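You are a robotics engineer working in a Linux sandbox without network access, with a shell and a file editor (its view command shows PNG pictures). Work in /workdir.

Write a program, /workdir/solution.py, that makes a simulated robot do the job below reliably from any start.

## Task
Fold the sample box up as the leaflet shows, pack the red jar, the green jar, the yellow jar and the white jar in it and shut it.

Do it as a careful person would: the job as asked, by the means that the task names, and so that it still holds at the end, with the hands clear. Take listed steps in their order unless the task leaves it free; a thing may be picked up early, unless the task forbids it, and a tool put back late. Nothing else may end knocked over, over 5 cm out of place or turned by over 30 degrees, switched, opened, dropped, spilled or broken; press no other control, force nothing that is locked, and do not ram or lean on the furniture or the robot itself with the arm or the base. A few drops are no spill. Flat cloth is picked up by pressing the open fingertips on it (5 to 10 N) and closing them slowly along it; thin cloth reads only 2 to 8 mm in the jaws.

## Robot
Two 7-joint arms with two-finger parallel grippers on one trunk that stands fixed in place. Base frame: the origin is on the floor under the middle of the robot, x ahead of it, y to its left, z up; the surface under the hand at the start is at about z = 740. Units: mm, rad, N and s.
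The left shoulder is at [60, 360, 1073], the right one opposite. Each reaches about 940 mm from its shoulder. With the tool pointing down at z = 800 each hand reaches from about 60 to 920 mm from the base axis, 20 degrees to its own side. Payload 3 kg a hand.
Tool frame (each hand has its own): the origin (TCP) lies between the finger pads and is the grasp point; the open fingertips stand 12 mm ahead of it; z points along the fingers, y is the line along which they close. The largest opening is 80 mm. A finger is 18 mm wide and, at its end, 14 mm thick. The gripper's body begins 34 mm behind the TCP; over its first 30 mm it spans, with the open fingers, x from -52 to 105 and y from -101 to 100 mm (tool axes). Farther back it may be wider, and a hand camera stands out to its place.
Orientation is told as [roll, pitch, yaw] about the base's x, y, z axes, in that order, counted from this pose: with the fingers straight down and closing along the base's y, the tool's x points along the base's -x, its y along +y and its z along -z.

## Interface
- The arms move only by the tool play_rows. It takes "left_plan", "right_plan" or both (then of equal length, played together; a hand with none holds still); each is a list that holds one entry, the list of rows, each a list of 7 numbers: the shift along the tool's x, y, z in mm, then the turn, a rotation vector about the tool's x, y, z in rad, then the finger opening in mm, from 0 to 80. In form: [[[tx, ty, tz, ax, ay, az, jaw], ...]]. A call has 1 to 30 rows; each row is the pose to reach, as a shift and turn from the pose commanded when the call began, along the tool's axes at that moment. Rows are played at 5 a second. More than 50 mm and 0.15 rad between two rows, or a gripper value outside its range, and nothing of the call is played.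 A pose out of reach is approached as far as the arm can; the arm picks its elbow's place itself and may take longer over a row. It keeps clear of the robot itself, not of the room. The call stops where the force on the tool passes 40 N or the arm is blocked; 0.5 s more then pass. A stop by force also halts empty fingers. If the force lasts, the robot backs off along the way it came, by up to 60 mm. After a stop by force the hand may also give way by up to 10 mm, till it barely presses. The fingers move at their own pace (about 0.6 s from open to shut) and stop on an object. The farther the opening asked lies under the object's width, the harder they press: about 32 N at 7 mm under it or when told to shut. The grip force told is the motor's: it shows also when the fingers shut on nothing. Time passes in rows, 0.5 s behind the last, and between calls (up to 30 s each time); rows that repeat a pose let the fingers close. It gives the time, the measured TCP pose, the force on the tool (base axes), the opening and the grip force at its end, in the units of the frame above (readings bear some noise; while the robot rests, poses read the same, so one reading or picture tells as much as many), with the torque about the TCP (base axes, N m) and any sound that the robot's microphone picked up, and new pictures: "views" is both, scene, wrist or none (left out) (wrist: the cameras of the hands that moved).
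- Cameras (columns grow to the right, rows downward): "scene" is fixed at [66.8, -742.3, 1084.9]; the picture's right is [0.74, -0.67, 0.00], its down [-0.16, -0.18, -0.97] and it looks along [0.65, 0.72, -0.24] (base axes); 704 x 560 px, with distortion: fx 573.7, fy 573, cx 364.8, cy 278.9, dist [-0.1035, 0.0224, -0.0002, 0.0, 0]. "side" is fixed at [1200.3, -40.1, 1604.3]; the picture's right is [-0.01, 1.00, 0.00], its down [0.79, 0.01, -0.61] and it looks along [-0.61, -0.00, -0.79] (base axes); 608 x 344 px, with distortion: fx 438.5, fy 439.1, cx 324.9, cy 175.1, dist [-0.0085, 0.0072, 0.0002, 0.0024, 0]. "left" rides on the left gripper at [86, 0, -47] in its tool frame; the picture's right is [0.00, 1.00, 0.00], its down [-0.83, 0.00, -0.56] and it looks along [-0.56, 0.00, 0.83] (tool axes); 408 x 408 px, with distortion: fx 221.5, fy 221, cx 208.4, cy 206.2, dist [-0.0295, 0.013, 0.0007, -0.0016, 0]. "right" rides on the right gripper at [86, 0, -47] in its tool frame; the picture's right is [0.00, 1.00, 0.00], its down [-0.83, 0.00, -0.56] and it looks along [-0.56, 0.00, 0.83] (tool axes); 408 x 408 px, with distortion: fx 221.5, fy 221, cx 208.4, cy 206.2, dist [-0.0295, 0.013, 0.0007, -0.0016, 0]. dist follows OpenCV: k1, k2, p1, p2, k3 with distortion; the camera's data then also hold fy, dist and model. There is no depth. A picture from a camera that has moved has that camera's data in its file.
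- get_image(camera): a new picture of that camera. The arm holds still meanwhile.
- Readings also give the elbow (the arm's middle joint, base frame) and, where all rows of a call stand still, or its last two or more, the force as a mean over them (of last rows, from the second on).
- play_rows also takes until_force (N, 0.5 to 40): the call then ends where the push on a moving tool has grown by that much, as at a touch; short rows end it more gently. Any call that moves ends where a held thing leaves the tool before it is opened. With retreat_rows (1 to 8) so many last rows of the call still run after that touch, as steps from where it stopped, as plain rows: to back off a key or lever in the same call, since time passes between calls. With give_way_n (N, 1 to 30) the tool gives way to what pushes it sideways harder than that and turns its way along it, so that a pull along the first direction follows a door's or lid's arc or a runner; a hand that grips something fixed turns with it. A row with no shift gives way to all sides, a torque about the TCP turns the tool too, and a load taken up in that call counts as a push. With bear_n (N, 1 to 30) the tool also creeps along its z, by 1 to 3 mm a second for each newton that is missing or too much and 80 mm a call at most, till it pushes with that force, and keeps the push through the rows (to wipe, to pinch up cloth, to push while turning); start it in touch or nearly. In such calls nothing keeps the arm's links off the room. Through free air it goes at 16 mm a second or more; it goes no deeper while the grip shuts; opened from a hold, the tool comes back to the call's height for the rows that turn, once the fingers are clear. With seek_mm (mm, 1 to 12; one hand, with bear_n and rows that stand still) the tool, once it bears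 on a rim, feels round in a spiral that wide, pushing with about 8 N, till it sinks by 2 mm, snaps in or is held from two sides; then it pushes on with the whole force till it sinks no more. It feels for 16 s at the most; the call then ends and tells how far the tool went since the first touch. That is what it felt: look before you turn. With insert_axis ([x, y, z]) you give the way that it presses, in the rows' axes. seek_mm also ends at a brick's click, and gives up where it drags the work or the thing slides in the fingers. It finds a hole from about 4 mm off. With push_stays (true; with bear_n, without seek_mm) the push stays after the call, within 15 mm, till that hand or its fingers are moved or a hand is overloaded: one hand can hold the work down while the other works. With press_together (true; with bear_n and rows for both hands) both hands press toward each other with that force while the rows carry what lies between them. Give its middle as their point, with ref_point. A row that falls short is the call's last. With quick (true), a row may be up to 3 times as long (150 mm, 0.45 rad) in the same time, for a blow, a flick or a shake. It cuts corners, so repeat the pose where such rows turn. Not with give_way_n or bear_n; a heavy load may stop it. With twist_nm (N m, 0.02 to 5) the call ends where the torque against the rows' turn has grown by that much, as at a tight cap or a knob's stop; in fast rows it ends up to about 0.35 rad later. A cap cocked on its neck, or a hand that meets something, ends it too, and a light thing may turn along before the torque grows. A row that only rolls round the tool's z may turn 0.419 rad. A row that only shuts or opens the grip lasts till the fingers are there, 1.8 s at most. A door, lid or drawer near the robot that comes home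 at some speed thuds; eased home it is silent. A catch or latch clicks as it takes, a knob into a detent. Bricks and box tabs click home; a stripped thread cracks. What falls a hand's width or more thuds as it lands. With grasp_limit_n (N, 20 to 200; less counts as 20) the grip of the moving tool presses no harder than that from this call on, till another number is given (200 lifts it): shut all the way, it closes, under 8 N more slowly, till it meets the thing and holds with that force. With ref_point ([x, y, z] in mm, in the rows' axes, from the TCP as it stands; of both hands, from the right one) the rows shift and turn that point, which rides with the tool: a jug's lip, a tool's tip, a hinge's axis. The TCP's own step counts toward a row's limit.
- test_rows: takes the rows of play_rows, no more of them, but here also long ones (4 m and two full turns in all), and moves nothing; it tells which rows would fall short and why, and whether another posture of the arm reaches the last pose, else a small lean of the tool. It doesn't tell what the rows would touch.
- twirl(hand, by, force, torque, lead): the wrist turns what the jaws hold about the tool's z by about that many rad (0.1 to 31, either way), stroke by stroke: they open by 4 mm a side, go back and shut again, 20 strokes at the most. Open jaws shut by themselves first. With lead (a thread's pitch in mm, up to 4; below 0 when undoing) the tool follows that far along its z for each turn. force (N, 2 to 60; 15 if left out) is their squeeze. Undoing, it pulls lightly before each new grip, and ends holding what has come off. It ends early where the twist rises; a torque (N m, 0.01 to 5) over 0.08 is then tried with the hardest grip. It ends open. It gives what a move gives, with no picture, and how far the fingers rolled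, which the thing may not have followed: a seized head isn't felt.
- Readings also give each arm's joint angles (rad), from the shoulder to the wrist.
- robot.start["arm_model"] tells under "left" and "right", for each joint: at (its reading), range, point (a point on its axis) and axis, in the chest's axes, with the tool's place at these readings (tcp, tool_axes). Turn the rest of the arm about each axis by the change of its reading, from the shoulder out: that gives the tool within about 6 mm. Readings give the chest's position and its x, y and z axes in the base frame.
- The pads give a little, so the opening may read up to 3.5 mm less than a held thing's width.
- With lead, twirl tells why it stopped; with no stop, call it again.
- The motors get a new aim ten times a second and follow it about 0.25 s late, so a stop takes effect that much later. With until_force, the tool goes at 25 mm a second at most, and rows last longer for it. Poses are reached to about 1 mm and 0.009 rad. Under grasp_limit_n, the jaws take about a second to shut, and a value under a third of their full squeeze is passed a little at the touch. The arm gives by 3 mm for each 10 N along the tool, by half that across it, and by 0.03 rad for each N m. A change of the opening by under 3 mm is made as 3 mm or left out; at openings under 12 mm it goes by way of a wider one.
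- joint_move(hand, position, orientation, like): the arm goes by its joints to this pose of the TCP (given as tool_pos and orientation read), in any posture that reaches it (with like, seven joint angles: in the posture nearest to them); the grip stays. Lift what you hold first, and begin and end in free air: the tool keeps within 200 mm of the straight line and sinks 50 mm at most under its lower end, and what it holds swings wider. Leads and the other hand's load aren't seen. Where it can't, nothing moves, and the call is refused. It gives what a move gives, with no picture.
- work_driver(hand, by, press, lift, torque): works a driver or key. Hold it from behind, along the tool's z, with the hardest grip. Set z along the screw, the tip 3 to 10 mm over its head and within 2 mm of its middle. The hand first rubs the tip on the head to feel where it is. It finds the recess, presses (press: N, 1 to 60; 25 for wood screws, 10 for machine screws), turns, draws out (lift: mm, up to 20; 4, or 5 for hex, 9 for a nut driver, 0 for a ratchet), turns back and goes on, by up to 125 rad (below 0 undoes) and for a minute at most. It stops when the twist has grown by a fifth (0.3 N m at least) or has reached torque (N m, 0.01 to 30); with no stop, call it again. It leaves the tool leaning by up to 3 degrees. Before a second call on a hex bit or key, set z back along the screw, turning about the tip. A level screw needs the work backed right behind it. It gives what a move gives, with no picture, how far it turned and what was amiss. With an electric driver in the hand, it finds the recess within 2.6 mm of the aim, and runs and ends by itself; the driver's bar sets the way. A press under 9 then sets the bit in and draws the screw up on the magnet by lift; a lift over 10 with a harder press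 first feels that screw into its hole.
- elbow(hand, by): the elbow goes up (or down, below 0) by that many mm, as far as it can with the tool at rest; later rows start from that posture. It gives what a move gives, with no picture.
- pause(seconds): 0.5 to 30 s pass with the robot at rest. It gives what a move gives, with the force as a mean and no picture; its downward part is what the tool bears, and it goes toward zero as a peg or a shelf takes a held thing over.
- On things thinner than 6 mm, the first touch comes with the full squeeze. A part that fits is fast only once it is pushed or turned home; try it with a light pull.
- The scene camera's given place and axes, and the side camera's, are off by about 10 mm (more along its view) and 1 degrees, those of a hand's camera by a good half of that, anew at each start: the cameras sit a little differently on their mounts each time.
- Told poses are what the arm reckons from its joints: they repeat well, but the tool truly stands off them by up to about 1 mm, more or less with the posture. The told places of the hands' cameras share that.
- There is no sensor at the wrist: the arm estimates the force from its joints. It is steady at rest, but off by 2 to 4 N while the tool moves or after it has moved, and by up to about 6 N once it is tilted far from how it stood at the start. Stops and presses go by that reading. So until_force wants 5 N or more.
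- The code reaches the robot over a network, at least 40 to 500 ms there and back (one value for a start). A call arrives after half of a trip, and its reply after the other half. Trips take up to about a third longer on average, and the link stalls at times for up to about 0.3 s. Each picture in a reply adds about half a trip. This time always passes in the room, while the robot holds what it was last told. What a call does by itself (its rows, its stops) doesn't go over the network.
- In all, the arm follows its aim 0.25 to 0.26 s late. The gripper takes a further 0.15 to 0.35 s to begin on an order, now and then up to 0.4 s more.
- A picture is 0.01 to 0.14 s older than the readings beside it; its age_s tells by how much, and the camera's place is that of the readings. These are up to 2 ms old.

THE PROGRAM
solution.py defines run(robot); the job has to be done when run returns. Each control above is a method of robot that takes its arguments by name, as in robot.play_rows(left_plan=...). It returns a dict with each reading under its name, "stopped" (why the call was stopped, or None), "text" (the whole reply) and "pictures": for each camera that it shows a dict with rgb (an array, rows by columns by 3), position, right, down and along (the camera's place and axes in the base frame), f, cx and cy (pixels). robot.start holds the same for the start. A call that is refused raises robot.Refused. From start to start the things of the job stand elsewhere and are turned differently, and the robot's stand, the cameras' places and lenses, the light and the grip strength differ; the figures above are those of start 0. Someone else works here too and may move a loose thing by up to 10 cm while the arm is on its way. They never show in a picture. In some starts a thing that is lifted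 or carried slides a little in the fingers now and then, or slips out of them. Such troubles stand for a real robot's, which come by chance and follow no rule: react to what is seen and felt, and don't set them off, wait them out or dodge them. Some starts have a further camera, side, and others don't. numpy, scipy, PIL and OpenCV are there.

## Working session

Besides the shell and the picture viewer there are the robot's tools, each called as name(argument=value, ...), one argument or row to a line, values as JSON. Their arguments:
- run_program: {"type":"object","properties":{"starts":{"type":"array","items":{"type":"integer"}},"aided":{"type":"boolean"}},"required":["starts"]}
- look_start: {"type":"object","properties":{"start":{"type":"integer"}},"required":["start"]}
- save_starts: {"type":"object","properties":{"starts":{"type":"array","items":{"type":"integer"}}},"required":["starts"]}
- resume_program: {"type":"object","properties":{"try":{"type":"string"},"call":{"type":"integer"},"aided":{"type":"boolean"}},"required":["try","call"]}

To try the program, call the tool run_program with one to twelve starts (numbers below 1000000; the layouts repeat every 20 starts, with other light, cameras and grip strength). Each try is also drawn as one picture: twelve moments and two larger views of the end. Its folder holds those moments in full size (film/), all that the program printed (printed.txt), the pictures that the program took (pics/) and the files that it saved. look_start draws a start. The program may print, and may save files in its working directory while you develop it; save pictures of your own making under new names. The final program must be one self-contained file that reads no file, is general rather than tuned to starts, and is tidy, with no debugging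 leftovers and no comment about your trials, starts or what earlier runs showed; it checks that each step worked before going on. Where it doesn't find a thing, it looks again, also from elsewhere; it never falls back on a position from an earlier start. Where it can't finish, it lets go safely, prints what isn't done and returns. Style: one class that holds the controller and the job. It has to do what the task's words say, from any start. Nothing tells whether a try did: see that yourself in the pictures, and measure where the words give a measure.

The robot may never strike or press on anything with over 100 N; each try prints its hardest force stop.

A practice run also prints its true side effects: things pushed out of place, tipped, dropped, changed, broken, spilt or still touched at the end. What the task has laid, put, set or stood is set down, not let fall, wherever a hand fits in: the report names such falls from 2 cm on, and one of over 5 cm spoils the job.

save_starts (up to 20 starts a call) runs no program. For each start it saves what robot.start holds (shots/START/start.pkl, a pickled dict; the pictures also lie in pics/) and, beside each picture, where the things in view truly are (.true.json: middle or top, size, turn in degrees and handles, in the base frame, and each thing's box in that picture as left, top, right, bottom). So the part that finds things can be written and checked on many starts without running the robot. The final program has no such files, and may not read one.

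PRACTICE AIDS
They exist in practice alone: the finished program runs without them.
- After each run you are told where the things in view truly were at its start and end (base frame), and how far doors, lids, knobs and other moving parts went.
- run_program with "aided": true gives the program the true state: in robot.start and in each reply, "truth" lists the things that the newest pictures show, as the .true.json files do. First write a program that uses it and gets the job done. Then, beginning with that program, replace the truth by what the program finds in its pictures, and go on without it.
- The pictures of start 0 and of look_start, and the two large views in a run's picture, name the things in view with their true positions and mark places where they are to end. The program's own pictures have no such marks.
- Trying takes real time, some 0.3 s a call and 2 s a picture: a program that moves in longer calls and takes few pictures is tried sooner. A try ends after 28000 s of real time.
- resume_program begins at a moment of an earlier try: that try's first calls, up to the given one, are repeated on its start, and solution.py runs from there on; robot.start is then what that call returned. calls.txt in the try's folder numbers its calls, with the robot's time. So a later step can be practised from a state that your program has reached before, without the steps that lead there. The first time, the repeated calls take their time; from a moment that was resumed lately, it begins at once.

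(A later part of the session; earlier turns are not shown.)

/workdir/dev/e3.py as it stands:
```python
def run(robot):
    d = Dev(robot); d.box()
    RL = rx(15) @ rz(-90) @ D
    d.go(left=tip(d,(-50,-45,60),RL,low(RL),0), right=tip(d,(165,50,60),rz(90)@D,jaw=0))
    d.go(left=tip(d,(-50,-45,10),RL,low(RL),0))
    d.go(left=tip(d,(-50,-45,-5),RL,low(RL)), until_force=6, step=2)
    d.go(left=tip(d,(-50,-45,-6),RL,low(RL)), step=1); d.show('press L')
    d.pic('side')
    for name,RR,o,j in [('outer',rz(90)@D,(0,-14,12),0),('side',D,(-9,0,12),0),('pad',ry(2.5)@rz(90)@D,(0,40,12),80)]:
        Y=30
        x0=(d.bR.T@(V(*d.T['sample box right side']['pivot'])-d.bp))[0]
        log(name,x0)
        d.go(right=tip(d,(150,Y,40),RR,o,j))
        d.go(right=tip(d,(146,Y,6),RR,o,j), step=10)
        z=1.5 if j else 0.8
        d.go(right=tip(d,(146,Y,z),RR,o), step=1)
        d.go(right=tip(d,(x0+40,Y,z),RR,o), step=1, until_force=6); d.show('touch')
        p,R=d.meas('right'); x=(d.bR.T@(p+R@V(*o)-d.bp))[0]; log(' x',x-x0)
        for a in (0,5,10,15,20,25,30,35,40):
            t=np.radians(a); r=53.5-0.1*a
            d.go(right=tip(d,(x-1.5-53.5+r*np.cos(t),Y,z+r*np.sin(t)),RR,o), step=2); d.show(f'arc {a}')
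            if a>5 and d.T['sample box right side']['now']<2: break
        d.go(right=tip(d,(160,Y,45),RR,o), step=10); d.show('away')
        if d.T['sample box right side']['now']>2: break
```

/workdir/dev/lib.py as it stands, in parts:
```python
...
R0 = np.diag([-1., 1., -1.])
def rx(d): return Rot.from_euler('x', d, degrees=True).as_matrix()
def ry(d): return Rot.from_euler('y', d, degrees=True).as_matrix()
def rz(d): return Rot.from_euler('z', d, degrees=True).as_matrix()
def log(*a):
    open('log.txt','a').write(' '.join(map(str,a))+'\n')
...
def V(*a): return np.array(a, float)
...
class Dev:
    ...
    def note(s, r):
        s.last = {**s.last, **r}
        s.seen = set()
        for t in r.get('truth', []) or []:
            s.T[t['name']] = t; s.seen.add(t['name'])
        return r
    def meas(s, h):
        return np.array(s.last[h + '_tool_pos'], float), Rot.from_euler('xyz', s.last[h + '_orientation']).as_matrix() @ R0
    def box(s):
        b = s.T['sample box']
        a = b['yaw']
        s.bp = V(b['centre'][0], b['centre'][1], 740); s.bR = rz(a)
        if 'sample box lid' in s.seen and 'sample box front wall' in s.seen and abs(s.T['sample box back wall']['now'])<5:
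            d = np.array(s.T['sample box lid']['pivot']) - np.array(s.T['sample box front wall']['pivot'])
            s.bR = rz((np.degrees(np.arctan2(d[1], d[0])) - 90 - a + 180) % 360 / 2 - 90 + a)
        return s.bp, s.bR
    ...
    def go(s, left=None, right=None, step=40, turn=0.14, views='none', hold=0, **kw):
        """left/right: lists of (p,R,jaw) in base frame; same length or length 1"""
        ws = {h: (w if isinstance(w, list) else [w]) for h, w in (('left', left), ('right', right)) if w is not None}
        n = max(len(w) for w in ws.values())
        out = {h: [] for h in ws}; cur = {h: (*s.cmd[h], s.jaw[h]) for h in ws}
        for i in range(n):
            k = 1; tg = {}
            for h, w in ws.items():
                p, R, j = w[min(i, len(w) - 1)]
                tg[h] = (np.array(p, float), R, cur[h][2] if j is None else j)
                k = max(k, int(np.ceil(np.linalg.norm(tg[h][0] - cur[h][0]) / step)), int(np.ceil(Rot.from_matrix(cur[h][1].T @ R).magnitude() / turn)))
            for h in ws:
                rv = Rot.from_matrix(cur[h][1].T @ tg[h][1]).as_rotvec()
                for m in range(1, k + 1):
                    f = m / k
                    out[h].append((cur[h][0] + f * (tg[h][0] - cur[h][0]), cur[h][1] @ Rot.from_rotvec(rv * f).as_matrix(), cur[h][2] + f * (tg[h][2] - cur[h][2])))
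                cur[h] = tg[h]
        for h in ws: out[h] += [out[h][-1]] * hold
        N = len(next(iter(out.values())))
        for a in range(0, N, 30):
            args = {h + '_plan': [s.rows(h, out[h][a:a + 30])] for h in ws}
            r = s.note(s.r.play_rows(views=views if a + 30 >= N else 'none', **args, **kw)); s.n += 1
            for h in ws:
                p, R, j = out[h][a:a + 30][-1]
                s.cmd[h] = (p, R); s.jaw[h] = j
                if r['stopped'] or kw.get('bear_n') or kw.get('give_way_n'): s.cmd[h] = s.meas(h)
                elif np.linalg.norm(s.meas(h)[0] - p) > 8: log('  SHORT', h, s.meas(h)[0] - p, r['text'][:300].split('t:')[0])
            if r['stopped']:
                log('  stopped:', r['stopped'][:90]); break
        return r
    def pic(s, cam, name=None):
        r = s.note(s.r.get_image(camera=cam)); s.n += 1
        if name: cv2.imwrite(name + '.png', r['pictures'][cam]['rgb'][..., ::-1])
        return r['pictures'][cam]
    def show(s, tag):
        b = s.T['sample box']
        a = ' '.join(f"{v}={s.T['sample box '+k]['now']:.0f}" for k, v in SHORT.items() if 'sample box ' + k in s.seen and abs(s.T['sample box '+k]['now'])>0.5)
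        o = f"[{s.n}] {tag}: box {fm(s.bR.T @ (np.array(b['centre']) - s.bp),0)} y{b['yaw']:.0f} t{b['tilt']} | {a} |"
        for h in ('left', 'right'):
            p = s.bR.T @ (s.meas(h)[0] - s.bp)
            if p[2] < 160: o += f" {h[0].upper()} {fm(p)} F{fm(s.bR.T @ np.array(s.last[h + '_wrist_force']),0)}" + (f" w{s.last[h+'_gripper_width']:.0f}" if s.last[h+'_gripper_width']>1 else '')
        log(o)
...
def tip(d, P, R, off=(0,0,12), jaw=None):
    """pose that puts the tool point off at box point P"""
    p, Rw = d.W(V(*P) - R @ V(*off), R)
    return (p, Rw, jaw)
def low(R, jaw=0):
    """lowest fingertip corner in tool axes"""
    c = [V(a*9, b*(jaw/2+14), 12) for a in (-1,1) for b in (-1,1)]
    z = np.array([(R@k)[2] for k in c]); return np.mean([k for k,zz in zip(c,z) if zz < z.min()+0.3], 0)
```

run_program(
  starts=[2],
  aided=true,
)

```text
start 2: the program ran to its end; ended at 59 s after 30 calls; force stops 0; side effects: sample box is still touched; picture: runs/006_start2/film.png
truly, at the start (base frame, mm): sample box middle [470.0, -57.0, 741.0], turned 180.0 degrees; red jar middle [502.0, 350.0, 755.0], turned -162.0 degrees; sample box inside top [470.0, -58.0, 743.0], turned 180.0 degrees; green jar middle [417.0, 248.0, 755.0], turned 177.0 degrees; yellow jar middle [497.0, 210.0, 755.0], turned -104.0 degrees; white jar middle [342.0, 332.0, 755.0], turned 156.0 degrees; box leaflet middle [766.0, -203.0, 873.0], turned -100.0 degrees; sample box left side middle [583.0, -57.0, 741.0], turned to -0.0 degrees (shut 90.0, open 0.0); sample box left front ear middle [584.0, 45.0, 741.0], turned to -0.0 degrees (shut 90.0, open 0.0); sample box left back ear middle [582.0, -160.0, 741.0], turned to 0.0 degrees (shut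 90.0, open 0.0); sample box front wall middle [471.0, 47.0, 741.0], turned to -0.0 degrees (shut 90.0, open 0.0); sample box back wall middle [469.0, -160.0, 741.0], turned to -0.0 degrees (shut 90.0, open 0.0); sample box wall top middle [471.0, 76.0, 741.0], turned to -0.0 degrees (shut 90.0, open 0.0); sample box inner wall middle [471.0, 106.0, 741.0], turned to -0.0 degrees (shut 90.0, open 0.0); sample box left lid wing middle [571.0, -262.0, 741.0], turned to 0.0 degrees (shut 90.0, open 0.0); sample box lid middle [469.0, -258.0, 741.0], turned to 0.0 degrees (shut 90.0, open 0.0)
truly, at the end (base frame, mm): sample box middle [495.0, -60.0, 741.0], turned -179.0 degrees; red jar middle [502.0, 350.0, 755.0], turned -162.0 degrees; sample box inside top [495.0, -61.0, 743.0], turned -179.0 degrees; green jar middle [417.0, 248.0, 755.0], turned 177.0 degrees; yellow jar middle [497.0, 210.0, 755.0], turned -104.0 degrees; white jar middle [342.0, 332.0, 755.0], turned 156.0 degrees; sample box right side middle [381.0, -61.0, 742.0], turned to 0.6 degrees (shut 90.0, open 0.0); sample box front wall middle [493.0, 44.0, 742.0], turned to 0.0 degrees (shut 90.0, open 0.0); sample box left side middle [608.0, -58.0, 742.0], turned to 0.1 degrees (shut 90.0, open 0.0); sample box wall top middle [493.0, 74.0, 742.0], turned to -0.0 degrees (shut 90.0, open 0.0); sample box right back ear middle [383.0, -164.0, 742.0], turned to 0.0 degrees (shut 90.0, open 0.0); sample box left front ear middle [606.0, 45.0, 742.0], turned to 0.0 degrees (shut 90.0, open 0.0); sample box inner wall middle [492.0, 103.0, 742.0], turned to -0.0 degrees (shut 90.0, open 0.0); sample box right front ear middle [380.0, 41.0, 742.0], turned to 0.0 degrees (shut 90.0, open 0.0); sample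 box back wall middle [496.0, -163.0, 741.0], turned to -0.0 degrees (shut 90.0, open 0.0); sample box left back ear middle [609.0, -160.0, 742.0], turned to 0.0 degrees (shut 90.0, open 0.0)
truly, parts that move: sample box left side turns from 90 (shut) to 0 (open) degrees: -0 at the start, -0 to 0.1 on the way, 0.1 at the end; sample box left front ear turns from 90 (shut) to 0 (open) degrees: -0 at the start, -0 to -0 on the way, 0 at the end; sample box left back ear turns from 90 (shut) to 0 (open) degrees: 0 at the start, 0 to 0 on the way, 0 at the end; sample box front wall turns from 90 (shut) to 0 (open) degrees: -0 at the start, -0 to -0 on the way, 0 at the end; sample box back wall turns from 90 (shut) to 0 (open) degrees: -0 at the start, -0 to -0 on the way, -0 at the end; sample box wall top turns from 90 (shut) to 0 (open) degrees: -0 at the start, -0 to -0 on the way, -0 at the end; sample box inner wall turns from 90 (shut) to 0 (open) degrees: -0 at the start, -0 to -0 on the way, -0 at the end; sample box left lid wing turns from 90 (shut) to 0 (open) degrees: 0 at the start, 0 to 0 on the way, 0 at the end
```

```bash
cd /workdir; dev/L
```

```text
/workdir/runs/006_start2
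  stopped: stopped in row 6 (left hand): the force on the tool changed by as much as was asked; the c
  SHORT left [ 0.  -0.5  9.3] 
[4] press L: box (-1,-0,1) y180 t0 |  | L (-50.0,-38.9,17.2) F(8,-3,19) R (165.2,49.5,72.4) F(2,-0,0)
outer 85.99974668145339
  stopped: stopped in row 14 (right hand): the force on the tool changed by as much as was asked; the
[9] touch: box (-3,1,1) y180 t0 |  | L (-51.7,-38.5,17.7) F(1,1,0) R (149.8,30.4,13.4) F(1,-1,0)
 x 49.803012589600996
[10] arc 0: box (-4,1,2) y180 t0 |  | L (-51.9,-38.4,17.7) F(0,1,0) R (148.3,29.7,12.6) F(3,-0,1)
[11] arc 5: box (-5,1,1) y180 t0 | Rs=1 | L (-51.6,-38.4,17.7) F(-0,1,-1) R (147.7,29.9,17.2) F(2,1,-1)
[12] arc 10: box (-5,1,1) y180 t0 | Rs=1 | L (-51.6,-38.4,17.7) F(0,2,-0) R (146.3,29.3,21.1) F(3,-2,-1)
[13] away: box (-5,1,1) y180 t0 | Rs=1 | L (-51.7,-38.4,17.7) F(1,1,-0) R (174.0,30.4,56.6) F(1,0,0)
side 80.99976140927588
[17] touch: box (-18,1,1) y-179 t0 |  | L (-51.8,-38.4,17.7) F(-0,2,-1) R (130.1,29.8,12.7) F(2,-1,-0)
 x 40.15226227216081
[18] arc 0: box (-18,1,1) y-179 t0 |  | L (-51.8,-38.4,17.7) F(0,1,-0) R (129.4,29.5,13.0) F(2,-1,-0)
[19] arc 5: box (-19,1,1) y-179 t0 | Rs=1 | L (-51.7,-38.4,17.7) F(1,1,0) R (128.0,29.2,17.8) F(1,-2,-2)
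[20] arc 10: box (-19,1,1) y-179 t0 | Rs=1 | L (-51.6,-38.4,17.7) F(1,1,-0) R (126.4,29.8,21.6) F(1,-1,-1)
[21] away: box (-20,1,1) y-179 t0 | Rs=1 | L (-51.7,-38.4,17.7) F(0,2,-1) R (169.2,29.5,56.3) F(2,-1,1)
pad 66.99494832114338
  stopped: stopped in row 1 (right hand): the force on the tool changed by as much as was asked; the 
[26] touch: box (-23,2,1) y-179 t0 | Rs=1 | L (-50.9,-38.6,17.9) F(2,2,0) R (78.1,28.7,15.7) F(1,-1,0) w80
 x 50.59615544517574
[27] arc 0: box (-23,2,1) y-179 t0 | Rs=1 | L (-51.6,-38.6,17.5) F(1,2,1) R (76.4,29.6,14.9) F(3,-3,2) w80
[28] arc 5: box (-24,2,1) y-179 t0 | Rs=1 | L (-51.6,-38.6,17.5) F(0,2,0) R (75.2,30.5,19.2) F(2,-0,0) w80
[29] arc 10: box (-24,2,1) y-179 t0 | Rs=1 | L (-51.7,-38.5,17.5) F(0,2,0) R (74.4,29.9,23.1) F(2,-2,0) w80
[30] away: box (-25,3,1) y-179 t0 | Rs=1 | L (-51.6,-38.5,17.5) F(1,1,1) R (120.0,30.9,57.5) F(2,0,1) w80
```

```bash
cd /workdir; python3 - <<'E'
s=open('dev/e3.py').read()
s=s.replace("""    d.go(left=tip(d,(-50,-45,-5),RL,low(RL)), until_force=6, step=2)
    d.go(left=tip(d,(-50,-45,-6),RL,low(RL)), step=1); d.show('press L')""","""    d.go(left=tip(d,(-50,-45,5),RL,low(RL)), step=3)
    r=d.go(left=(*d.cmd['left'],0), hold=6, bear_n=20, push_stays=True); d.show('press L'); log(r['t'], r['text'].split('t:')[0])""")
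s=s.replace("d.go(right=tip(d,(146,Y,6)","d.go(right=tip(d,(x0+60,Y,6)").replace("d.go(right=tip(d,(146,Y,z)","d.go(right=tip(d,(x0+60,Y,z)")
s=s.replace("RL = rx(15)","RL = rx(10)")
open('dev/e3.py','w').write(s)
E
cat dev/lib.py dev/e3.py > solution.py
```

```text
(no output)
```

run_program(
  starts=[2],
  aided=true,
)

```text
start 2: the program ran to its end; ended at 53 s after 29 calls; force stops 1, the hardest at 40 N; side effects: sample box is still touched; picture: runs/007_start2/film.png
truly, at the start (base frame, mm): sample box middle [470.0, -57.0, 741.0], turned 180.0 degrees; red jar middle [502.0, 350.0, 755.0], turned -162.0 degrees; sample box inside top [470.0, -58.0, 743.0], turned 180.0 degrees; green jar middle [417.0, 248.0, 755.0], turned 177.0 degrees; yellow jar middle [497.0, 210.0, 755.0], turned -104.0 degrees; white jar middle [342.0, 332.0, 755.0], turned 156.0 degrees; box leaflet middle [766.0, -203.0, 873.0], turned -100.0 degrees; sample box left side middle [583.0, -57.0, 741.0], turned to -0.0 degrees (shut 90.0, open 0.0); sample box left front ear middle [584.0, 45.0, 741.0], turned to -0.0 degrees (shut 90.0, open 0.0); sample box left back ear middle [582.0, -160.0, 741.0], turned to 0.0 degrees (shut 90.0, open 0.0); sample box front wall middle [471.0, 47.0, 741.0], turned to -0.0 degrees (shut 90.0, open 0.0); sample box back wall middle [469.0, -160.0, 741.0], turned to -0.0 degrees (shut 90.0, open 0.0); sample box wall top middle [471.0, 76.0, 741.0], turned to -0.0 degrees (shut 90.0, open 0.0); sample box inner wall middle [471.0, 106.0, 741.0], turned to -0.0 degrees (shut 90.0, open 0.0); sample box left lid wing middle [571.0, -262.0, 741.0], turned to 0.0 degrees (shut 90.0, open 0.0); sample box lid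 middle [469.0, -258.0, 741.0], turned to 0.0 degrees (shut 90.0, open 0.0)
truly, at the end (base frame, mm): sample box middle [497.0, -60.0, 741.0], turned -179.0 degrees; red jar middle [502.0, 350.0, 755.0], turned -162.0 degrees; sample box inside top [497.0, -61.0, 743.0], turned -179.0 degrees; green jar middle [417.0, 248.0, 755.0], turned 177.0 degrees; yellow jar middle [497.0, 210.0, 755.0], turned -104.0 degrees; white jar middle [342.0, 332.0, 755.0], turned 156.0 degrees; sample box front wall middle [496.0, 44.0, 742.0], turned to 0.0 degrees (shut 90.0, open 0.0); sample box right side middle [384.0, -61.0, 742.0], turned to 0.3 degrees (shut 90.0, open 0.0); sample box left side middle [610.0, -58.0, 742.0], turned to 0.2 degrees (shut 90.0, open 0.0); sample box wall top middle [495.0, 74.0, 742.0], turned to -0.0 degrees (shut 90.0, open 0.0); sample box right back ear middle [386.0, -164.0, 742.0], turned to 0.0 degrees (shut 90.0, open 0.0); sample box left front ear middle [609.0, 45.0, 742.0], turned to 0.0 degrees (shut 90.0, open 0.0); sample box inner wall middle [495.0, 103.0, 742.0], turned to -0.0 degrees (shut 90.0, open 0.0); sample box back wall middle [499.0, -163.0, 741.0], turned to -0.0 degrees (shut 90.0, open 0.0); sample box right front ear middle [383.0, 41.0, 742.0], turned to 0.0 degrees (shut 90.0, open 0.0); sample box left back ear middle [612.0, -160.0, 742.0], turned to 0.0 degrees (shut 90.0, open 0.0)
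truly, parts that move: sample box left side turns from 90 (shut) to 0 (open) degrees: -0 at the start, -0 to 0.2 on the way, 0.2 at the end; sample box left front ear turns from 90 (shut) to 0 (open) degrees: -0 at the start, -0 to -0 on the way, 0 at the end; sample box left back ear turns from 90 (shut) to 0 (open) degrees: 0 at the start, 0 to 0 on the way, 0 at the end; sample box front wall turns from 90 (shut) to 0 (open) degrees: -0 at the start, -0 to -0 on the way, 0 at the end; sample box back wall turns from 90 (shut) to 0 (open) degrees: -0 at the start, -0 to -0 on the way, -0 at the end; sample box wall top turns from 90 (shut) to 0 (open) degrees: -0 at the start, -0 to -0 on the way, -0 at the end; sample box inner wall turns from 90 (shut) to 0 (open) degrees: -0 at the start, -0 to -0 on the way, -0 at the end; sample box left lid wing turns from 90 (shut) to 0 (open) degrees: 0 at the start, 0 to 0 on the way, 0 at the end
```

```bash
cd /workdir; dev/L
```

```text
/workdir/runs/007_start2
[4] press L: box (-1,1,1) y180 t0 |  | L (-50.7,-36.4,16.6) F(5,-4,19) R (165.5,49.5,72.3) F(1,-1,-1)
7.8 
outer 84.99974962701789
  stopped: stopped in row 11 (right hand): the force on the tool changed by as much as was asked; the
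[9] touch: box (-2,2,1) y180 t0 |  | L (-51.6,-35.9,16.4) F(1,-2,19) R (151.3,30.0,13.2) F(3,0,1)
 x 52.303991195655115
  stopped: stopped in row 1 (right hand): the force on the tool passed its limit at 40 N (the reading
[10] arc 0: box (-2,1,1) y180 t0 |  | L (-51.3,-35.9,16.8) F(3,-0,11) R (151.0,29.8,12.6) F(5,1,2)
[11] arc 5: box (-4,2,2) y-180 t0 | Rs=1 | L (-51.8,-36.0,16.8) F(-0,2,1) R (148.7,30.5,16.2) F(3,-0,-1)
[12] arc 10: box (-4,2,1) y-180 t0 | Rs=1 | L (-51.4,-35.9,16.8) F(2,2,1) R (147.9,30.7,21.8) F(0,-0,0)
[13] away: box (-4,2,1) y-180 t0 | Rs=1 | L (-51.5,-35.9,16.8) F(1,3,-0) R (173.5,30.2,56.4) F(2,0,-0)
side 81.99490413767595
[17] touch: box (-17,2,1) y-179 t0 |  | L (-51.6,-36.0,16.8) F(1,2,1) R (130.8,30.0,12.8) F(1,-0,0)
 x 39.85666796963342
[18] arc 0: box (-18,2,1) y-179 t0 |  | L (-51.7,-35.9,16.8) F(1,2,1) R (129.4,30.0,12.8) F(2,-0,3)
[19] arc 5: box (-19,2,1) y-179 t0 | Rs=1 | L (-51.6,-35.9,16.8) F(1,2,1) R (128.3,30.5,17.2) F(1,-1,1)
[20] arc 10: box (-19,2,1) y-179 t0 | Rs=1 | L (-51.4,-35.9,16.8) F(2,2,0) R (127.6,30.4,21.7) F(1,-1,1)
[21] away: box (-19,2,1) y-179 t0 | Rs=1 | L (-51.5,-35.9,16.8) F(2,2,1) R (168.6,29.9,56.6) F(2,-1,-0)
pad 66.99252115812567
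[25] touch: box (-27,2,1) y-179 t0 |  | L (-51.4,-35.9,16.8) F(1,1,2) R (73.0,30.1,14.6) F(2,0,1) w80
 x 45.52279859963494
[26] arc 0: box (-27,3,1) y-179 t0 |  | L (-51.5,-35.9,16.8) F(1,1,2) R (77.0,30.4,15.0) F(2,-0,-0) w80
[27] arc 5: box (-27,3,1) y-179 t0 |  | L (-51.5,-35.9,16.8) F(1,1,2) R (76.3,30.1,19.6) F(2,0,-1) w80
[28] arc 10: box (-27,3,1) y-179 t0 |  | L (-51.5,-35.9,16.8) F(1,1,3) R (75.2,29.8,24.5) F(1,-1,0) w80
[29] away: box (-27,3,1) y-179 t0 |  | L (-51.5,-35.9,16.8) F(1,2,1) R (126.0,30.3,58.2) F(1,-0,0) w80
```

```bash
cd /workdir; python3 - <<'E'
s=open('dev/lib.py').read()
s=s.replace("""            args = {h""","""            prev = dict(s.cmd)
            args = {h""")
s=s.replace("""                if r['stopped'] or kw.get('bear_n') or kw.get('give_way_n'): s.cmd[h] = s.meas(h)""","""                if r['stopped'] and "row's line" in r['stopped']:
                    pts = [prev[h]] + [w[:2] for w in out[h][a:a + 30]]; m = s.meas(h)[0]; best = None
                    for (pa, Ra), (pb, Rb) in zip(pts, pts[1:]):
                        f = np.clip((m - pa) @ (pb - pa) / max((pb - pa) @ (pb - pa), 1e-9), 0, 1); q = pa + f * (pb - pa)
                        if best is None or np.linalg.norm(q - m) < np.linalg.norm(best[0] - m): best = (q, Ra @ Rot.from_rotvec(f * Rot.from_matrix(Ra.T @ Rb).as_rotvec()).as_matrix())
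                    s.cmd[h] = best
                elif r['stopped'] or kw.get('bear_n') or kw.get('give_way_n'): s.cmd[h] = s.meas(h)""")
s=s.replace("r['stopped'][:90]","r['stopped'][:70]")
open('dev/lib.py','w').write(s)
s=open('dev/e3.py').read()
s=s.replace("z=1.5 if j else 0.8","z=1.5 if j else 1.2")
s=s.replace("""        d.go(right=tip(d,(x0+40,Y,z),RR,o), step=1, until_force=6); d.show('touch')
        p,R=d.meas('right'); x=(d.bR.T@(p+R@V(*o)-d.bp))[0]; log(' x',x-x0)
""","""        x=x0+52
        d.go(right=tip(d,(x,Y,z),RR,o), step=2); d.show('touch')
""")
s=s.replace("x-1.5-53.5","x-2.5-53.5")
open('dev/e3.py','w').write(s)
E
cat dev/lib.py dev/e3.py > solution.py
```

```text
(no output)
```

run_program(
  starts=[2],
  aided=true,
)

```text
start 2: the program ran to its end; ended at 42 s after 29 calls; force stops 1, the hardest at 40 N; side effects: sample box is still touched; picture: runs/008_start2/film.png
truly, at the start (base frame, mm): sample box middle [470.0, -57.0, 741.0], turned 180.0 degrees; red jar middle [502.0, 350.0, 755.0], turned -162.0 degrees; sample box inside top [470.0, -58.0, 743.0], turned 180.0 degrees; green jar middle [417.0, 248.0, 755.0], turned 177.0 degrees; yellow jar middle [497.0, 210.0, 755.0], turned -104.0 degrees; white jar middle [342.0, 332.0, 755.0], turned 156.0 degrees; box leaflet middle [766.0, -203.0, 873.0], turned -100.0 degrees; sample box left side middle [583.0, -57.0, 741.0], turned to -0.0 degrees (shut 90.0, open 0.0); sample box left front ear middle [584.0, 45.0, 741.0], turned to -0.0 degrees (shut 90.0, open 0.0); sample box left back ear middle [582.0, -160.0, 741.0], turned to 0.0 degrees (shut 90.0, open 0.0); sample box front wall middle [471.0, 47.0, 741.0], turned to -0.0 degrees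 (shut 90.0, open 0.0); sample box back wall middle [469.0, -160.0, 741.0], turned to -0.0 degrees (shut 90.0, open 0.0); sample box wall top middle [471.0, 76.0, 741.0], turned to -0.0 degrees (shut 90.0, open 0.0); sample box inner wall middle [471.0, 106.0, 741.0], turned to -0.0 degrees (shut 90.0, open 0.0); sample box left lid wing middle [571.0, -262.0, 741.0], turned to 0.0 degrees (shut 90.0, open 0.0); sample box lid middle [469.0, -258.0, 741.0], turned to 0.0 degrees (shut 90.0, open 0.0)
truly, at the end (base frame, mm): sample box middle [480.0, -57.0, 741.0], turned 179.0 degrees; red jar middle [502.0, 350.0, 755.0], turned -162.0 degrees; sample box inside top [480.0, -59.0, 743.0], turned 179.0 degrees; green jar middle [417.0, 248.0, 755.0], turned 177.0 degrees; yellow jar middle [497.0, 210.0, 755.0], turned -104.0 degrees; white jar middle [342.0, 332.0, 755.0], turned 156.0 degrees; sample box right side middle [367.0, -56.0, 742.0], turned to 0.0 degrees (shut 90.0, open 0.0); sample box front wall middle [482.0, 46.0, 742.0], turned to 0.0 degrees (shut 90.0, open 0.0); sample box left side middle [593.0, -59.0, 742.0], turned to 0.0 degrees (shut 90.0, open 0.0); sample box right back ear middle [366.0, -158.0, 742.0], turned to 0.0 degrees (shut 90.0, open 0.0); sample box left front ear middle [595.0, 43.0, 742.0], turned to 0.0 degrees (shut 90.0, open 0.0); sample box wall top middle [482.0, 76.0, 742.0], turned to -0.0 degrees (shut 90.0, open 0.0); sample box inner wall middle [483.0, 105.0, 742.0], turned to -0.0 degrees (shut 90.0, open 0.0); sample box right front ear middle [369.0, 47.0, 742.0], turned to 0.0 degrees (shut 90.0, open 0.0); sample box back wall middle [479.0, -161.0, 741.0], turned to 0.0 degrees (shut 90.0, open 0.0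); sample box left back ear middle [592.0, -162.0, 742.0], turned to 0.0 degrees (shut 90.0, open 0.0)
truly, parts that move: sample box left side turns from 90 (shut) to 0 (open) degrees: -0 at the start, -0 to 0.1 on the way, 0 at the end; sample box left front ear turns from 90 (shut) to 0 (open) degrees: -0 at the start, -0 to -0 on the way, 0 at the end; sample box left back ear turns from 90 (shut) to 0 (open) degrees: 0 at the start, 0 to 0 on the way, 0 at the end; sample box front wall turns from 90 (shut) to 0 (open) degrees: -0 at the start, -0 to -0 on the way, 0 at the end; sample box back wall turns from 90 (shut) to 0 (open) degrees: -0 at the start, -0 to -0 on the way, 0 at the end; sample box wall top turns from 90 (shut) to 0 (open) degrees: -0 at the start, -0 to -0 on the way, -0 at the end; sample box inner wall turns from 90 (shut) to 0 (open) degrees: -0 at the start, -0 to -0 on the way, -0 at the end; sample box left lid wing turns from 90 (shut) to 0 (open) degrees: 0 at the start, 0 to 0 on the way, 0 at the end
```

```bash
cd /workdir; dev/L
```

```text
/workdir/runs/008_start2
  stopped: stopped in row 2 (left hand): the force on the tool passed its limit a
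[4] press L: box (0,0,1) y180 t0 |  | L (-49.3,-37.9,16.8) F(-0,2,-1) R (165.0,49.7,72.1) F(1,-1,0)
6.6 
outer 87.00217089890661
[9] touch: box (0,-1,1) y180 t0 |  | L (-49.3,-37.8,16.8) F(1,1,-1) R (153.4,29.7,13.7) F(1,-1,0)
[10] arc 0: box (-2,-0,2) y180 t0 |  | L (-49.3,-37.8,16.8) F(1,1,-1) R (151.0,30.2,13.5) F(1,-2,-0)
[11] arc 5: box (-3,-0,2) y180 t0 |  | L (-49.3,-37.8,16.8) F(1,1,-0) R (150.3,29.7,17.1) F(2,-0,-0)
[12] arc 10: box (-3,-0,2) y180 t0 |  | L (-49.4,-37.9,16.8) F(1,1,0) R (148.6,30.2,22.3) F(1,-1,1)
[13] away: box (-3,-0,1) y180 t0 |  | L (-49.4,-37.8,16.8) F(2,1,-0) R (174.3,29.9,56.9) F(1,-1,-1)
side 84.0021797356001
[17] touch: box (-3,-0,1) y179 t0 |  | L (-49.3,-37.8,16.9) F(1,2,-0) R (145.1,30.3,13.4) F(2,-2,0)
[18] arc 0: box (-5,-0,2) y179 t0 |  | L (-49.4,-37.9,16.8) F(2,1,-0) R (143.0,30.4,13.7) F(1,-1,1)
[19] arc 5: box (-6,-0,2) y179 t0 |  | L (-49.3,-37.8,16.9) F(2,2,-0) R (142.2,30.4,17.9) F(1,0,1)
[20] arc 10: box (-6,-0,2) y179 t0 |  | L (-49.3,-37.8,16.8) F(2,2,-0) R (140.9,29.8,22.6) F(1,-0,-0)
[21] away: box (-6,-0,1) y179 t0 |  | L (-49.4,-37.8,16.8) F(0,2,-0) R (169.4,30.4,57.2) F(1,-1,0)
pad 80.00219151785808
[25] touch: box (-8,-0,1) y179 t0 |  | L (-49.3,-37.8,16.9) F(2,2,-0) R (92.7,30.3,14.8) F(2,-1,-1) w80
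[26] arc 0: box (-10,-0,2) y179 t0 |  | L (-49.3,-37.9,16.8) F(2,2,-0) R (90.5,30.2,14.9) F(1,-1,-1) w80
[27] arc 5: box (-10,-0,1) y179 t0 |  | L (-49.3,-37.8,16.9) F(2,2,-0) R (89.4,30.1,19.2) F(2,-1,-2) w80
[28] arc 10: box (-10,-0,1) y179 t0 |  | L (-49.4,-37.8,16.8) F(2,2,-0) R (88.6,29.4,24.5) F(1,-0,0) w80
[29] away: box (-10,-0,1) y179 t0 |  | L (-49.4,-37.9,16.8) F(2,2,-0) R (120.9,30.2,58.7) F(1,1,1) w80
```

```bash
cd /workdir; cat >> dev/lib.py <<'E'
def hold(d, h, P, R, N=18, jaw=0, z=3):
    o = low(R, jaw)
    d.go(**{h: tip(d,(P[0],P[1],z+5),R,o,jaw)}, step=20)
    d.go(**{h: tip(d,(P[0],P[1],z-6),R,o)}, until_force=5, step=1.2)
    p,Rw = d.cmd[h]
    d.go(**{h: (p-V(0,0,1.5),Rw,jaw)}, step=0.5)
    d.go(**{h: (*d.cmd[h],jaw)}, hold=4, bear_n=N, push_stays=True, insert_axis=list(Rw.T@V(0,0,-1))); d.show('hold')
E
python3 - <<'E'
s=open('dev/e3.py').read()
a=s.index("    d.go(left=tip(d,(-50,-45,10)"); b=s.index("    d.pic('side')")
s=s[:a]+"    hold(d,'left',(-50,-45),RL)\n"+s[b:]
open('dev/e3.py','w').write(s)
E
cat dev/lib.py dev/e3.py > solution.py
```

```text
(no output)
```

run_program(
  starts=[2],
  aided=true,
)

```text
start 2: the program ran to its end; ended at 27 s after 20 calls; force stops 0; side effects: sample box is still touched; picture: runs/009_start2/film.png
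truly, at the start (base frame, mm): sample box middle [470.0, -57.0, 741.0], turned 180.0 degrees; red jar middle [502.0, 350.0, 755.0], turned -162.0 degrees; sample box inside top [470.0, -58.0, 743.0], turned 180.0 degrees; green jar middle [417.0, 248.0, 755.0], turned 177.0 degrees; yellow jar middle [497.0, 210.0, 755.0], turned -104.0 degrees; white jar middle [342.0, 332.0, 755.0], turned 156.0 degrees; box leaflet middle [766.0, -203.0, 873.0], turned -100.0 degrees; sample box left side middle [583.0, -57.0, 741.0], turned to -0.0 degrees (shut 90.0, open 0.0); sample box left front ear middle [584.0, 45.0, 741.0], turned to -0.0 degrees (shut 90.0, open 0.0); sample box left back ear middle [582.0, -160.0, 741.0], turned to 0.0 degrees (shut 90.0, open 0.0); sample box front wall middle [471.0, 47.0, 741.0], turned to -0.0 degrees (shut 90.0, open 0.0); sample box back wall middle [469.0, -160.0, 741.0], turned to -0.0 degrees (shut 90.0, open 0.0); sample box wall top middle [471.0, 76.0, 741.0], turned to -0.0 degrees (shut 90.0, open 0.0); sample box inner wall middle [471.0, 106.0, 741.0], turned to -0.0 degrees (shut 90.0, open 0.0); sample box left lid wing middle [571.0, -262.0, 741.0], turned to 0.0 degrees (shut 90.0, open 0.0); sample box lid middle [469.0, -258.0, 741.0], turned to 0.0 degrees (shut 90.0, open 0.0)
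truly, at the end (base frame, mm): sample box middle [473.0, -58.0, 741.0], turned -180.0 degrees; red jar middle [502.0, 350.0, 755.0], turned -162.0 degrees; sample box inside top [473.0, -60.0, 743.0], turned -180.0 degrees; green jar middle [417.0, 248.0, 755.0], turned 177.0 degrees; yellow jar middle [497.0, 210.0, 755.0], turned -104.0 degrees; white jar middle [342.0, 332.0, 755.0], turned 156.0 degrees; sample box left side middle [586.0, -58.0, 742.0], turned to 0.0 degrees (shut 90.0, open 0.0); sample box front wall middle [473.0, 45.0, 742.0], turned to 0.0 degrees (shut 90.0, open 0.0); sample box right side middle [360.0, -58.0, 743.0], turned to 2.8 degrees (shut 90.0, open 0.0); sample box left front ear middle [586.0, 45.0, 742.0], turned to 0.0 degrees (shut 90.0, open 0.0); sample box wall top middle [473.0, 75.0, 742.0], turned to -0.0 degrees (shut 90.0, open 0.0); sample box right back ear middle [360.0, -161.0, 743.0], turned to 0.0 degrees (shut 90.0, open 0.0); sample box inner wall middle [473.0, 105.0, 742.0], turned to -0.0 degrees (shut 90.0, open 0.0); sample box back wall middle [473.0, -161.0, 741.0], turned to 0.0 degrees (shut 90.0, open 0.0); sample box left back ear middle [586.0, -160.0, 742.0], turned to 0.0 degrees (shut 90.0, open 0.0); sample box right front ear middle [360.0, 44.0, 743.0], turned to 0.0 degrees (shut 90.0, open 0.0)
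truly, parts that move: sample box left side turns from 90 (shut) to 0 (open) degrees: -0 at the start, -0 to -0 on the way, 0 at the end; sample box left front ear turns from 90 (shut) to 0 (open) degrees: -0 at the start, -0 to -0 on the way, 0 at the end; sample box left back ear turns from 90 (shut) to 0 (open) degrees: 0 at the start, 0 to 0 on the way, 0 at the end; sample box front wall turns from 90 (shut) to 0 (open) degrees: -0 at the start, -0 to -0 on the way, 0 at the end; sample box back wall turns from 90 (shut) to 0 (open) degrees: -0 at the start, -0 to -0 on the way, 0 at the end; sample box wall top turns from 90 (shut) to 0 (open) degrees: -0 at the start, -0 to -0 on the way, -0 at the end; sample box inner wall turns from 90 (shut) to 0 (open) degrees: -0 at the start, -0 to -0 on the way, -0 at the end; sample box left lid wing turns from 90 (shut) to 0 (open) degrees: 0 at the start, 0 to 0 on the way, 0 at the end
```

```bash
cd /workdir; dev/L
```

```text
/workdir/runs/009_start2
  stopped: stopped in row 9 (left hand): the force on the tool changed by as much
[5] hold: box (0,0,1) y180 t0 |  | L (-50.0,-37.7,16.7) F(5,-3,18) R (165.3,49.6,72.3) F(1,-1,0)
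outer 86.0021738444711
[10] touch: box (-1,-0,1) y180 t0 |  | L (-50.4,-37.5,16.6) F(5,-2,18) R (152.0,30.3,12.9) F(2,-2,1)
[11] arc 0: box (-1,-0,1) y180 t0 |  | L (-50.8,-37.3,16.6) F(2,-0,17) R (151.3,30.5,12.8) F(5,-1,1)
[12] arc 5: box (-1,-0,1) y180 t0 | Rs=5 | L (-51.0,-37.3,16.5) F(2,-1,19) R (150.6,30.8,17.3) F(3,1,-2)
[13] arc 10: box (-2,1,1) y180 t0 | Rs=8 | L (-51.4,-37.2,16.6) F(1,-0,19) R (149.4,30.8,20.8) F(5,2,-1)
[14] arc 15: box (-2,1,1) y180 t0 | Rs=13 | L (-51.7,-37.1,16.6) F(1,-0,18) R (148.6,30.9,25.1) F(6,1,-1)
[15] arc 20: box (-3,1,2) y180 t0 | Rs=17 | L (-52.2,-37.1,16.6) F(-1,0,17) R (146.7,30.8,29.6) F(7,1,-3)
[16] arc 25: box (-3,1,1) y-180 t0 | Rs=3 | L (-52.3,-37.1,16.6) F(-2,1,18) R (142.7,29.8,34.6) F(2,-1,1)
[17] arc 30: box (-3,1,1) y-180 t0 | Rs=3 | L (-52.3,-37.1,16.6) F(-1,0,18) R (140.0,30.0,37.7) F(4,-2,-1)
[18] arc 35: box (-3,1,1) y-180 t0 | Rs=3 | L (-52.3,-37.1,16.6) F(-1,1,18) R (137.6,29.7,42.2) F(3,-0,-1)
[19] arc 40: box (-3,1,1) y-180 t0 | Rs=3 | L (-52.3,-37.1,16.6) F(-2,1,18) R (134.2,30.0,44.6) F(2,-0,0)
[20] away: box (-3,1,1) y-180 t0 | Rs=3 | L (-52.3,-37.1,16.6) F(-2,0,17) R (174.5,29.8,56.5) F(1,-1,-0)
```

```bash
cd /workdir; cat > dev/e4.py <<'E'
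def run(robot):
    d = Dev(robot); d.box()
    Y=20; J=50
    def both(x,z,lean=0,**kw):
        return dict(right=tip(d,(x,Y,z),ry(lean)@D,(-9,0,12),J), left=tip(d,(-x,Y,z),ry(-lean)@D,(9,0,12),J))
    def seq(l,**kw):
        w=[both(*a) for a in l]
        return d.go(right=[k['right'] for k in w], left=[k['left'] for k in w], **kw)
    d.go(right=both(148,100)['right'])
    d.go(left=both(148,200)['left'])
    seq([(148,100),(148,6)],step=25); seq([(146,1.2)],step=1); d.show('low')
    d.pic('side')
    for x in (140,138.5,137):
        seq([(x,1.2)],step=2); d.show(f'x {x}')
    def arc(a):
        t=np.radians(a); r=50.5-0.05*a
        return (86.5+r*np.cos(t),1.2+r*np.sin(t)*0.92)
    for a0,a1 in ((0,20),(20,40),(40,60)):
        seq([arc(a) for a in range(a0+5,a1+1,5)],step=6); d.show(f'arc {a1}')
    d.pic('side'); d.pic('scene')
    seq([(150,40)],step=10); d.show('rel')
    d.note(robot.pause(seconds=10)); d.show('rel')
    def arc2(a):
        t=np.radians(a); r=42
        return (86.5+r*np.cos(t)+1.5*np.sin(t),1.5+r*np.sin(t)-1.5*np.cos(t),25)
    seq([(150,12,0),(150,12,25)],step=10)
    for a1 in (75,90,105,120):
        seq([arc2(a) for a in range(30 if a1==75 else a1-40,a1+1,5)],step=8); d.show(f'arc {a1}')
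        seq([arc2(a) for a in range(a1,a1-41,-10)],step=8); d.show(f'rel')
    d.note(robot.pause(seconds=20)); d.show('rel')
E
cat dev/lib.py dev/e4.py > solution.py
```

```text
(no output)
```

run_program(
  starts=[2],
  aided=true,
)

```text
start 2: the program ran to its end; ended at 70 s after 25 calls; force stops 0; side effects: none; picture: runs/010_start2/film.png
truly, at the start (base frame, mm): sample box middle [470.0, -57.0, 741.0], turned 180.0 degrees; red jar middle [502.0, 350.0, 755.0], turned -162.0 degrees; sample box inside top [470.0, -58.0, 743.0], turned 180.0 degrees; green jar middle [417.0, 248.0, 755.0], turned 177.0 degrees; yellow jar middle [497.0, 210.0, 755.0], turned -104.0 degrees; white jar middle [342.0, 332.0, 755.0], turned 156.0 degrees; box leaflet middle [766.0, -203.0, 873.0], turned -100.0 degrees; sample box left side middle [583.0, -57.0, 741.0], turned to -0.0 degrees (shut 90.0, open 0.0); sample box left front ear middle [584.0, 45.0, 741.0], turned to -0.0 degrees (shut 90.0, open 0.0); sample box left back ear middle [582.0, -160.0, 741.0], turned to 0.0 degrees (shut 90.0, open 0.0); sample box front wall middle [471.0, 47.0, 741.0], turned to -0.0 degrees (shut 90.0, open 0.0); sample box back wall middle [469.0, -160.0, 741.0], turned to -0.0 degrees (shut 90.0, open 0.0); sample box wall top middle [471.0, 76.0, 741.0], turned to -0.0 degrees (shut 90.0, open 0.0); sample box inner wall middle [471.0, 106.0, 741.0], turned to -0.0 degrees (shut 90.0, open 0.0); sample box left lid wing middle [571.0, -262.0, 741.0], turned to 0.0 degrees (shut 90.0, open 0.0); sample box lid middle [469.0, -258.0, 741.0], turned to 0.0 degrees (shut 90.0, open 0.0)
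truly, at the end (base frame, mm): sample box middle [472.0, -56.0, 741.0], turned -180.0 degrees; red jar middle [502.0, 350.0, 755.0], turned -162.0 degrees; sample box inside top [472.0, -57.0, 743.0], turned -180.0 degrees; green jar middle [417.0, 248.0, 755.0], turned 177.0 degrees; yellow jar middle [497.0, 210.0, 755.0], turned -104.0 degrees; white jar middle [342.0, 332.0, 755.0], turned 156.0 degrees; sample box right side middle [359.0, -56.0, 742.0], turned to 0.7 degrees (shut 90.0, open 0.0); sample box left side middle [586.0, -55.0, 742.0], turned to 1.2 degrees (shut 90.0, open 0.0); sample box left back ear middle [586.0, -158.0, 742.0], turned to 0.2 degrees (shut 90.0, open 0.0); sample box right back ear middle [360.0, -158.0, 742.0], turned to -0.0 degrees (shut 90.0, open 0.0); sample box right front ear middle [359.0, 47.0, 742.0], turned to -0.0 degrees (shut 90.0, open 0.0); sample box left front ear middle [585.0, 47.0, 742.0], turned to -0.0 degrees (shut 90.0, open 0.0); sample box back wall middle [473.0, -159.0, 742.0], turned to 0.0 degrees (shut 90.0, open 0.0); sample box front wall middle [472.0, 48.0, 742.0], turned to 0.2 degrees (shut 90.0, open 0.0); sample box left lid wing middle [575.0, -260.0, 742.0], turned to 0.6 degrees (shut 90.0, open 0.0); sample box right lid wing middle [371.0, -260.0, 742.0], turned to 0.0 degrees (shut 90.0, open 0.0)
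truly, parts that move: sample box left side turns from 90 (shut) to 0 (open) degrees: -0 at the start, -0 to 2.8 on the way, 1.2 at the end; sample box left front ear turns from 90 (shut) to 0 (open) degrees: -0 at the start, -0 to -0 on the way, -0 at the end; sample box left back ear turns from 90 (shut) to 0 (open) degrees: 0 at the start, 0 to 0.2 on the way, 0.2 at the end; sample box front wall turns from 90 (shut) to 0 (open) degrees: -0 at the start, -0 to 0.2 on the way, 0.2 at the end; sample box back wall turns from 90 (shut) to 0 (open) degrees: -0 at the start, -1.2 to -0 on the way, 0 at the end; sample box wall top turns from 90 (shut) to 0 (open) degrees: -0 at the start, -0.1 to -0 on the way, -0.1 at the end; sample box inner wall turns from 90 (shut) to 0 (open) degrees: -0 at the start, -0 to -0 on the way, -0 at the end; sample box left lid wing turns from 90 (shut) to 0 (open) degrees: 0 at the start, 0 to 0.6 on the way, 0.6 at the end
```

```bash
cd /workdir; dev/L
```

```text
/workdir/runs/010_start2
[4] low: box (0,0,1) y180 t0 |  | L (-154.8,20.3,13.1) F(-0,1,1) w49 R (154.8,19.6,13.2) F(2,-2,0) w50
[6] x 140: box (0,0,2) y180 t0 |  | L (-149.2,20.6,14.1) F(1,1,-1) w49 R (149.3,19.9,13.2) F(1,-1,0) w50
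[7] x 138.5: box (0,0,2) y180 t0 |  | L (-148.5,19.7,14.0) F(-2,1,-0) w49 R (148.6,20.1,13.1) F(4,-2,1) w50
[8] x 137: box (0,0,2) y-180 t0 |  | L (-148.4,19.5,14.4) F(-6,1,-1) w49 R (148.6,20.2,13.0) F(7,-1,3) w50
[9] arc 20: box (0,-1,15) y-180 t1 | Ls=3 Rs=2 bw=-1 | L (-148.6,17.9,31.2) F(-15,1,-1) w49 R (147.8,20.4,27.1) F(17,-1,-0) w50
[10] arc 40: box (-2,-1,1) y-180 t0 | Ls=1 Rs=1 Lw=1 | L (-133.1,20.2,42.1) F(1,3,-1) w49 R (133.0,20.0,42.0) F(1,-1,-0) w50
[11] arc 60: box (-2,-1,1) y-180 t0 | Ls=1 Rs=1 Lw=1 | L (-119.0,20.2,51.7) F(-0,1,0) w49 R (118.8,19.5,51.2) F(1,-1,0) w50
[14] rel: box (-2,-1,1) y-180 t0 | Ls=1 Rs=1 Lw=1 | L (-158.3,20.5,51.8) F(2,0,-2) w49 R (158.5,19.7,52.1) F(2,0,-0) w50
[14] rel: box (-2,-1,1) y-180 t0 | Ls=1 Rs=1 Lw=1 | L (-158.3,20.5,52.3) F(2,1,-2) w49 R (158.7,19.8,52.1) F(2,0,-0) w50
[16] arc 75: box (-2,-1,1) y-180 t0 | Ls=1 Rs=1 Lw=1 | L (-112.1,20.0,49.9) F(0,1,-2) w49 R (111.8,19.8,49.3) F(1,-1,-2) w50
[17] rel: box (-2,-1,1) y-180 t0 | Ls=1 Rs=1 Lw=1 | L (-134.9,20.8,31.6) F(2,2,-2) w49 R (135.1,20.2,31.1) F(1,-1,0) w50
[18] arc 90: box (-2,-1,1) y-180 t0 | Ls=1 Rs=1 Lw=1 | L (-101.3,20.0,51.2) F(-0,1,-1) w49 R (101.3,19.4,50.5) F(2,-1,-0) w50
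[19] rel: box (-2,-1,1) y-180 t0 | Ls=1 Rs=1 Lw=1 | L (-127.3,20.3,40.6) F(-1,1,-1) w49 R (127.9,20.1,40.0) F(2,-1,0) w50
[20] arc 105: box (-2,-1,1) y-180 t0 | Ls=1 Rs=1 Lw=1 | L (-90.2,20.3,50.1) F(-1,2,-1) w49 R (90.1,19.8,49.6) F(1,-1,-1) w50
[21] rel: box (-2,-1,1) y-180 t0 | Ls=1 Rs=1 Lw=1 | L (-118.2,20.2,46.4) F(0,1,-2) w49 R (119.3,19.8,46.3) F(2,-1,-2) w50
[22] arc 120: box (-2,-1,1) y-180 t0 | Ls=1 Rs=1 Lw=1 | L (-80.0,20.6,47.1) F(-1,3,0) w49 R (79.6,19.3,46.2) F(2,-1,-1) w50
[23] rel: box (-2,-1,1) y-180 t0 | Ls=1 Rs=1 Lw=1 | L (-107.7,20.0,50.1) F(1,3,-0) w49 R (107.7,19.6,50.0) F(0,0,-2) w50
[23] rel: box (-2,-1,1) y-180 t0 | Ls=1 Rs=1 Lw=1 | L (-107.8,20.0,50.4) F(1,3,-0) w49 R (108.2,19.9,49.9) F(1,-1,-1) w50
```

```bash
cd /workdir; cat > dev/e5.py <<'E'
def run(robot):
    d = Dev(robot); d.box()
    RL = rx(20) @ rz(90) @ D
    d.go(left=tip(d,(-50,-45,60),R0*0+rx(10)@rz(-90)@D,(0,0,12),0), right=tip(d,(165,50,60),rz(90)@D,jaw=0))
    RL = rx(10) @ rz(-90) @ D
    hold(d,'left',(-50,-45),RL)
    d.pic('side')
    Y=50; RR=D; o=(-9,0,12)
    x0=(d.bR.T@(V(*d.T['sample box right side']['pivot'])-d.bp))[0]
    d.go(right=tip(d,(150,Y,40),RR,o,0))
    d.go(right=tip(d,(x0+60,Y,6),RR,o,0), step=10)
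    z=1.2
    d.go(right=tip(d,(x0+60,Y,z),RR,o), step=1)
    d.go(right=tip(d,(x0+50,Y,z),RR,o), step=2); d.show('touch')
    def arc(a):
        t=np.radians(a); r=50-0.1*a
        return tip(d,(x0+r*np.cos(t),Y,z+r*np.sin(t)),RR,o)
    d.go(right=[arc(a) for a in range(5,41,5)], step=10); d.show('arc')
    d.go(right=tip(d,(160,Y,40),RR,o), step=10); d.show('away')
    if d.T['sample box right side']['now']<10:
        d.go(right=tip(d,(x0+60,Y,6),RR,o,0), step=10)
        x0=(d.bR.T@(V(*d.T['sample box right side']['pivot'])-d.bp))[0]
        d.go(right=tip(d,(x0+60,Y,z),RR,o), step=1)
        d.go(right=tip(d,(x0+50,Y,z),RR,o), step=2); d.show('touch')
        d.go(right=[arc(a) for a in range(5,41,5)], step=10); d.show('arc')
        d.go(right=tip(d,(160,Y,40),RR,o), step=10); d.show('away')
    if d.T['sample box right side']['now']<8: return
    x0=(d.bR.T@(V(*d.T['sample box right side']['pivot'])-d.bp))[0]
    d.go(right=tip(d,(150,Y,3),RR,o), step=5)
    d.go(right=tip(d,(x0+51,Y,3),RR,o), step=5); d.show('in')
    def arc2(a):
        t=np.radians(a); r=42
        return tip(d,(x0+r*np.cos(t)+1.5*np.sin(t),Y,1.5+r*np.sin(t)-1.5*np.cos(t)),ry(25)@D,o)
    d.go(right=tip(d,(x0+48,Y,12),RR,o), step=5); d.show('in')
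    d.go(right=tip(d,(x0+44,Y,14),ry(25)@D,o), step=5); d.show('in')
    for a1 in (45,60,75,90,105,120):
        d.go(right=[arc2(a) for a in range(max(20,a1-50),a1+1,5)],step=8); d.show(f'arc {a1}')
        d.go(right=[arc2(a) for a in range(a1,max(14,a1-51),-5)],step=8); d.show(f'rel')
    d.note(robot.pause(seconds=20)); d.show('rel')
    d.pic('side')
E
cat dev/lib.py dev/e5.py > solution.py
```

```text
(no output)
```

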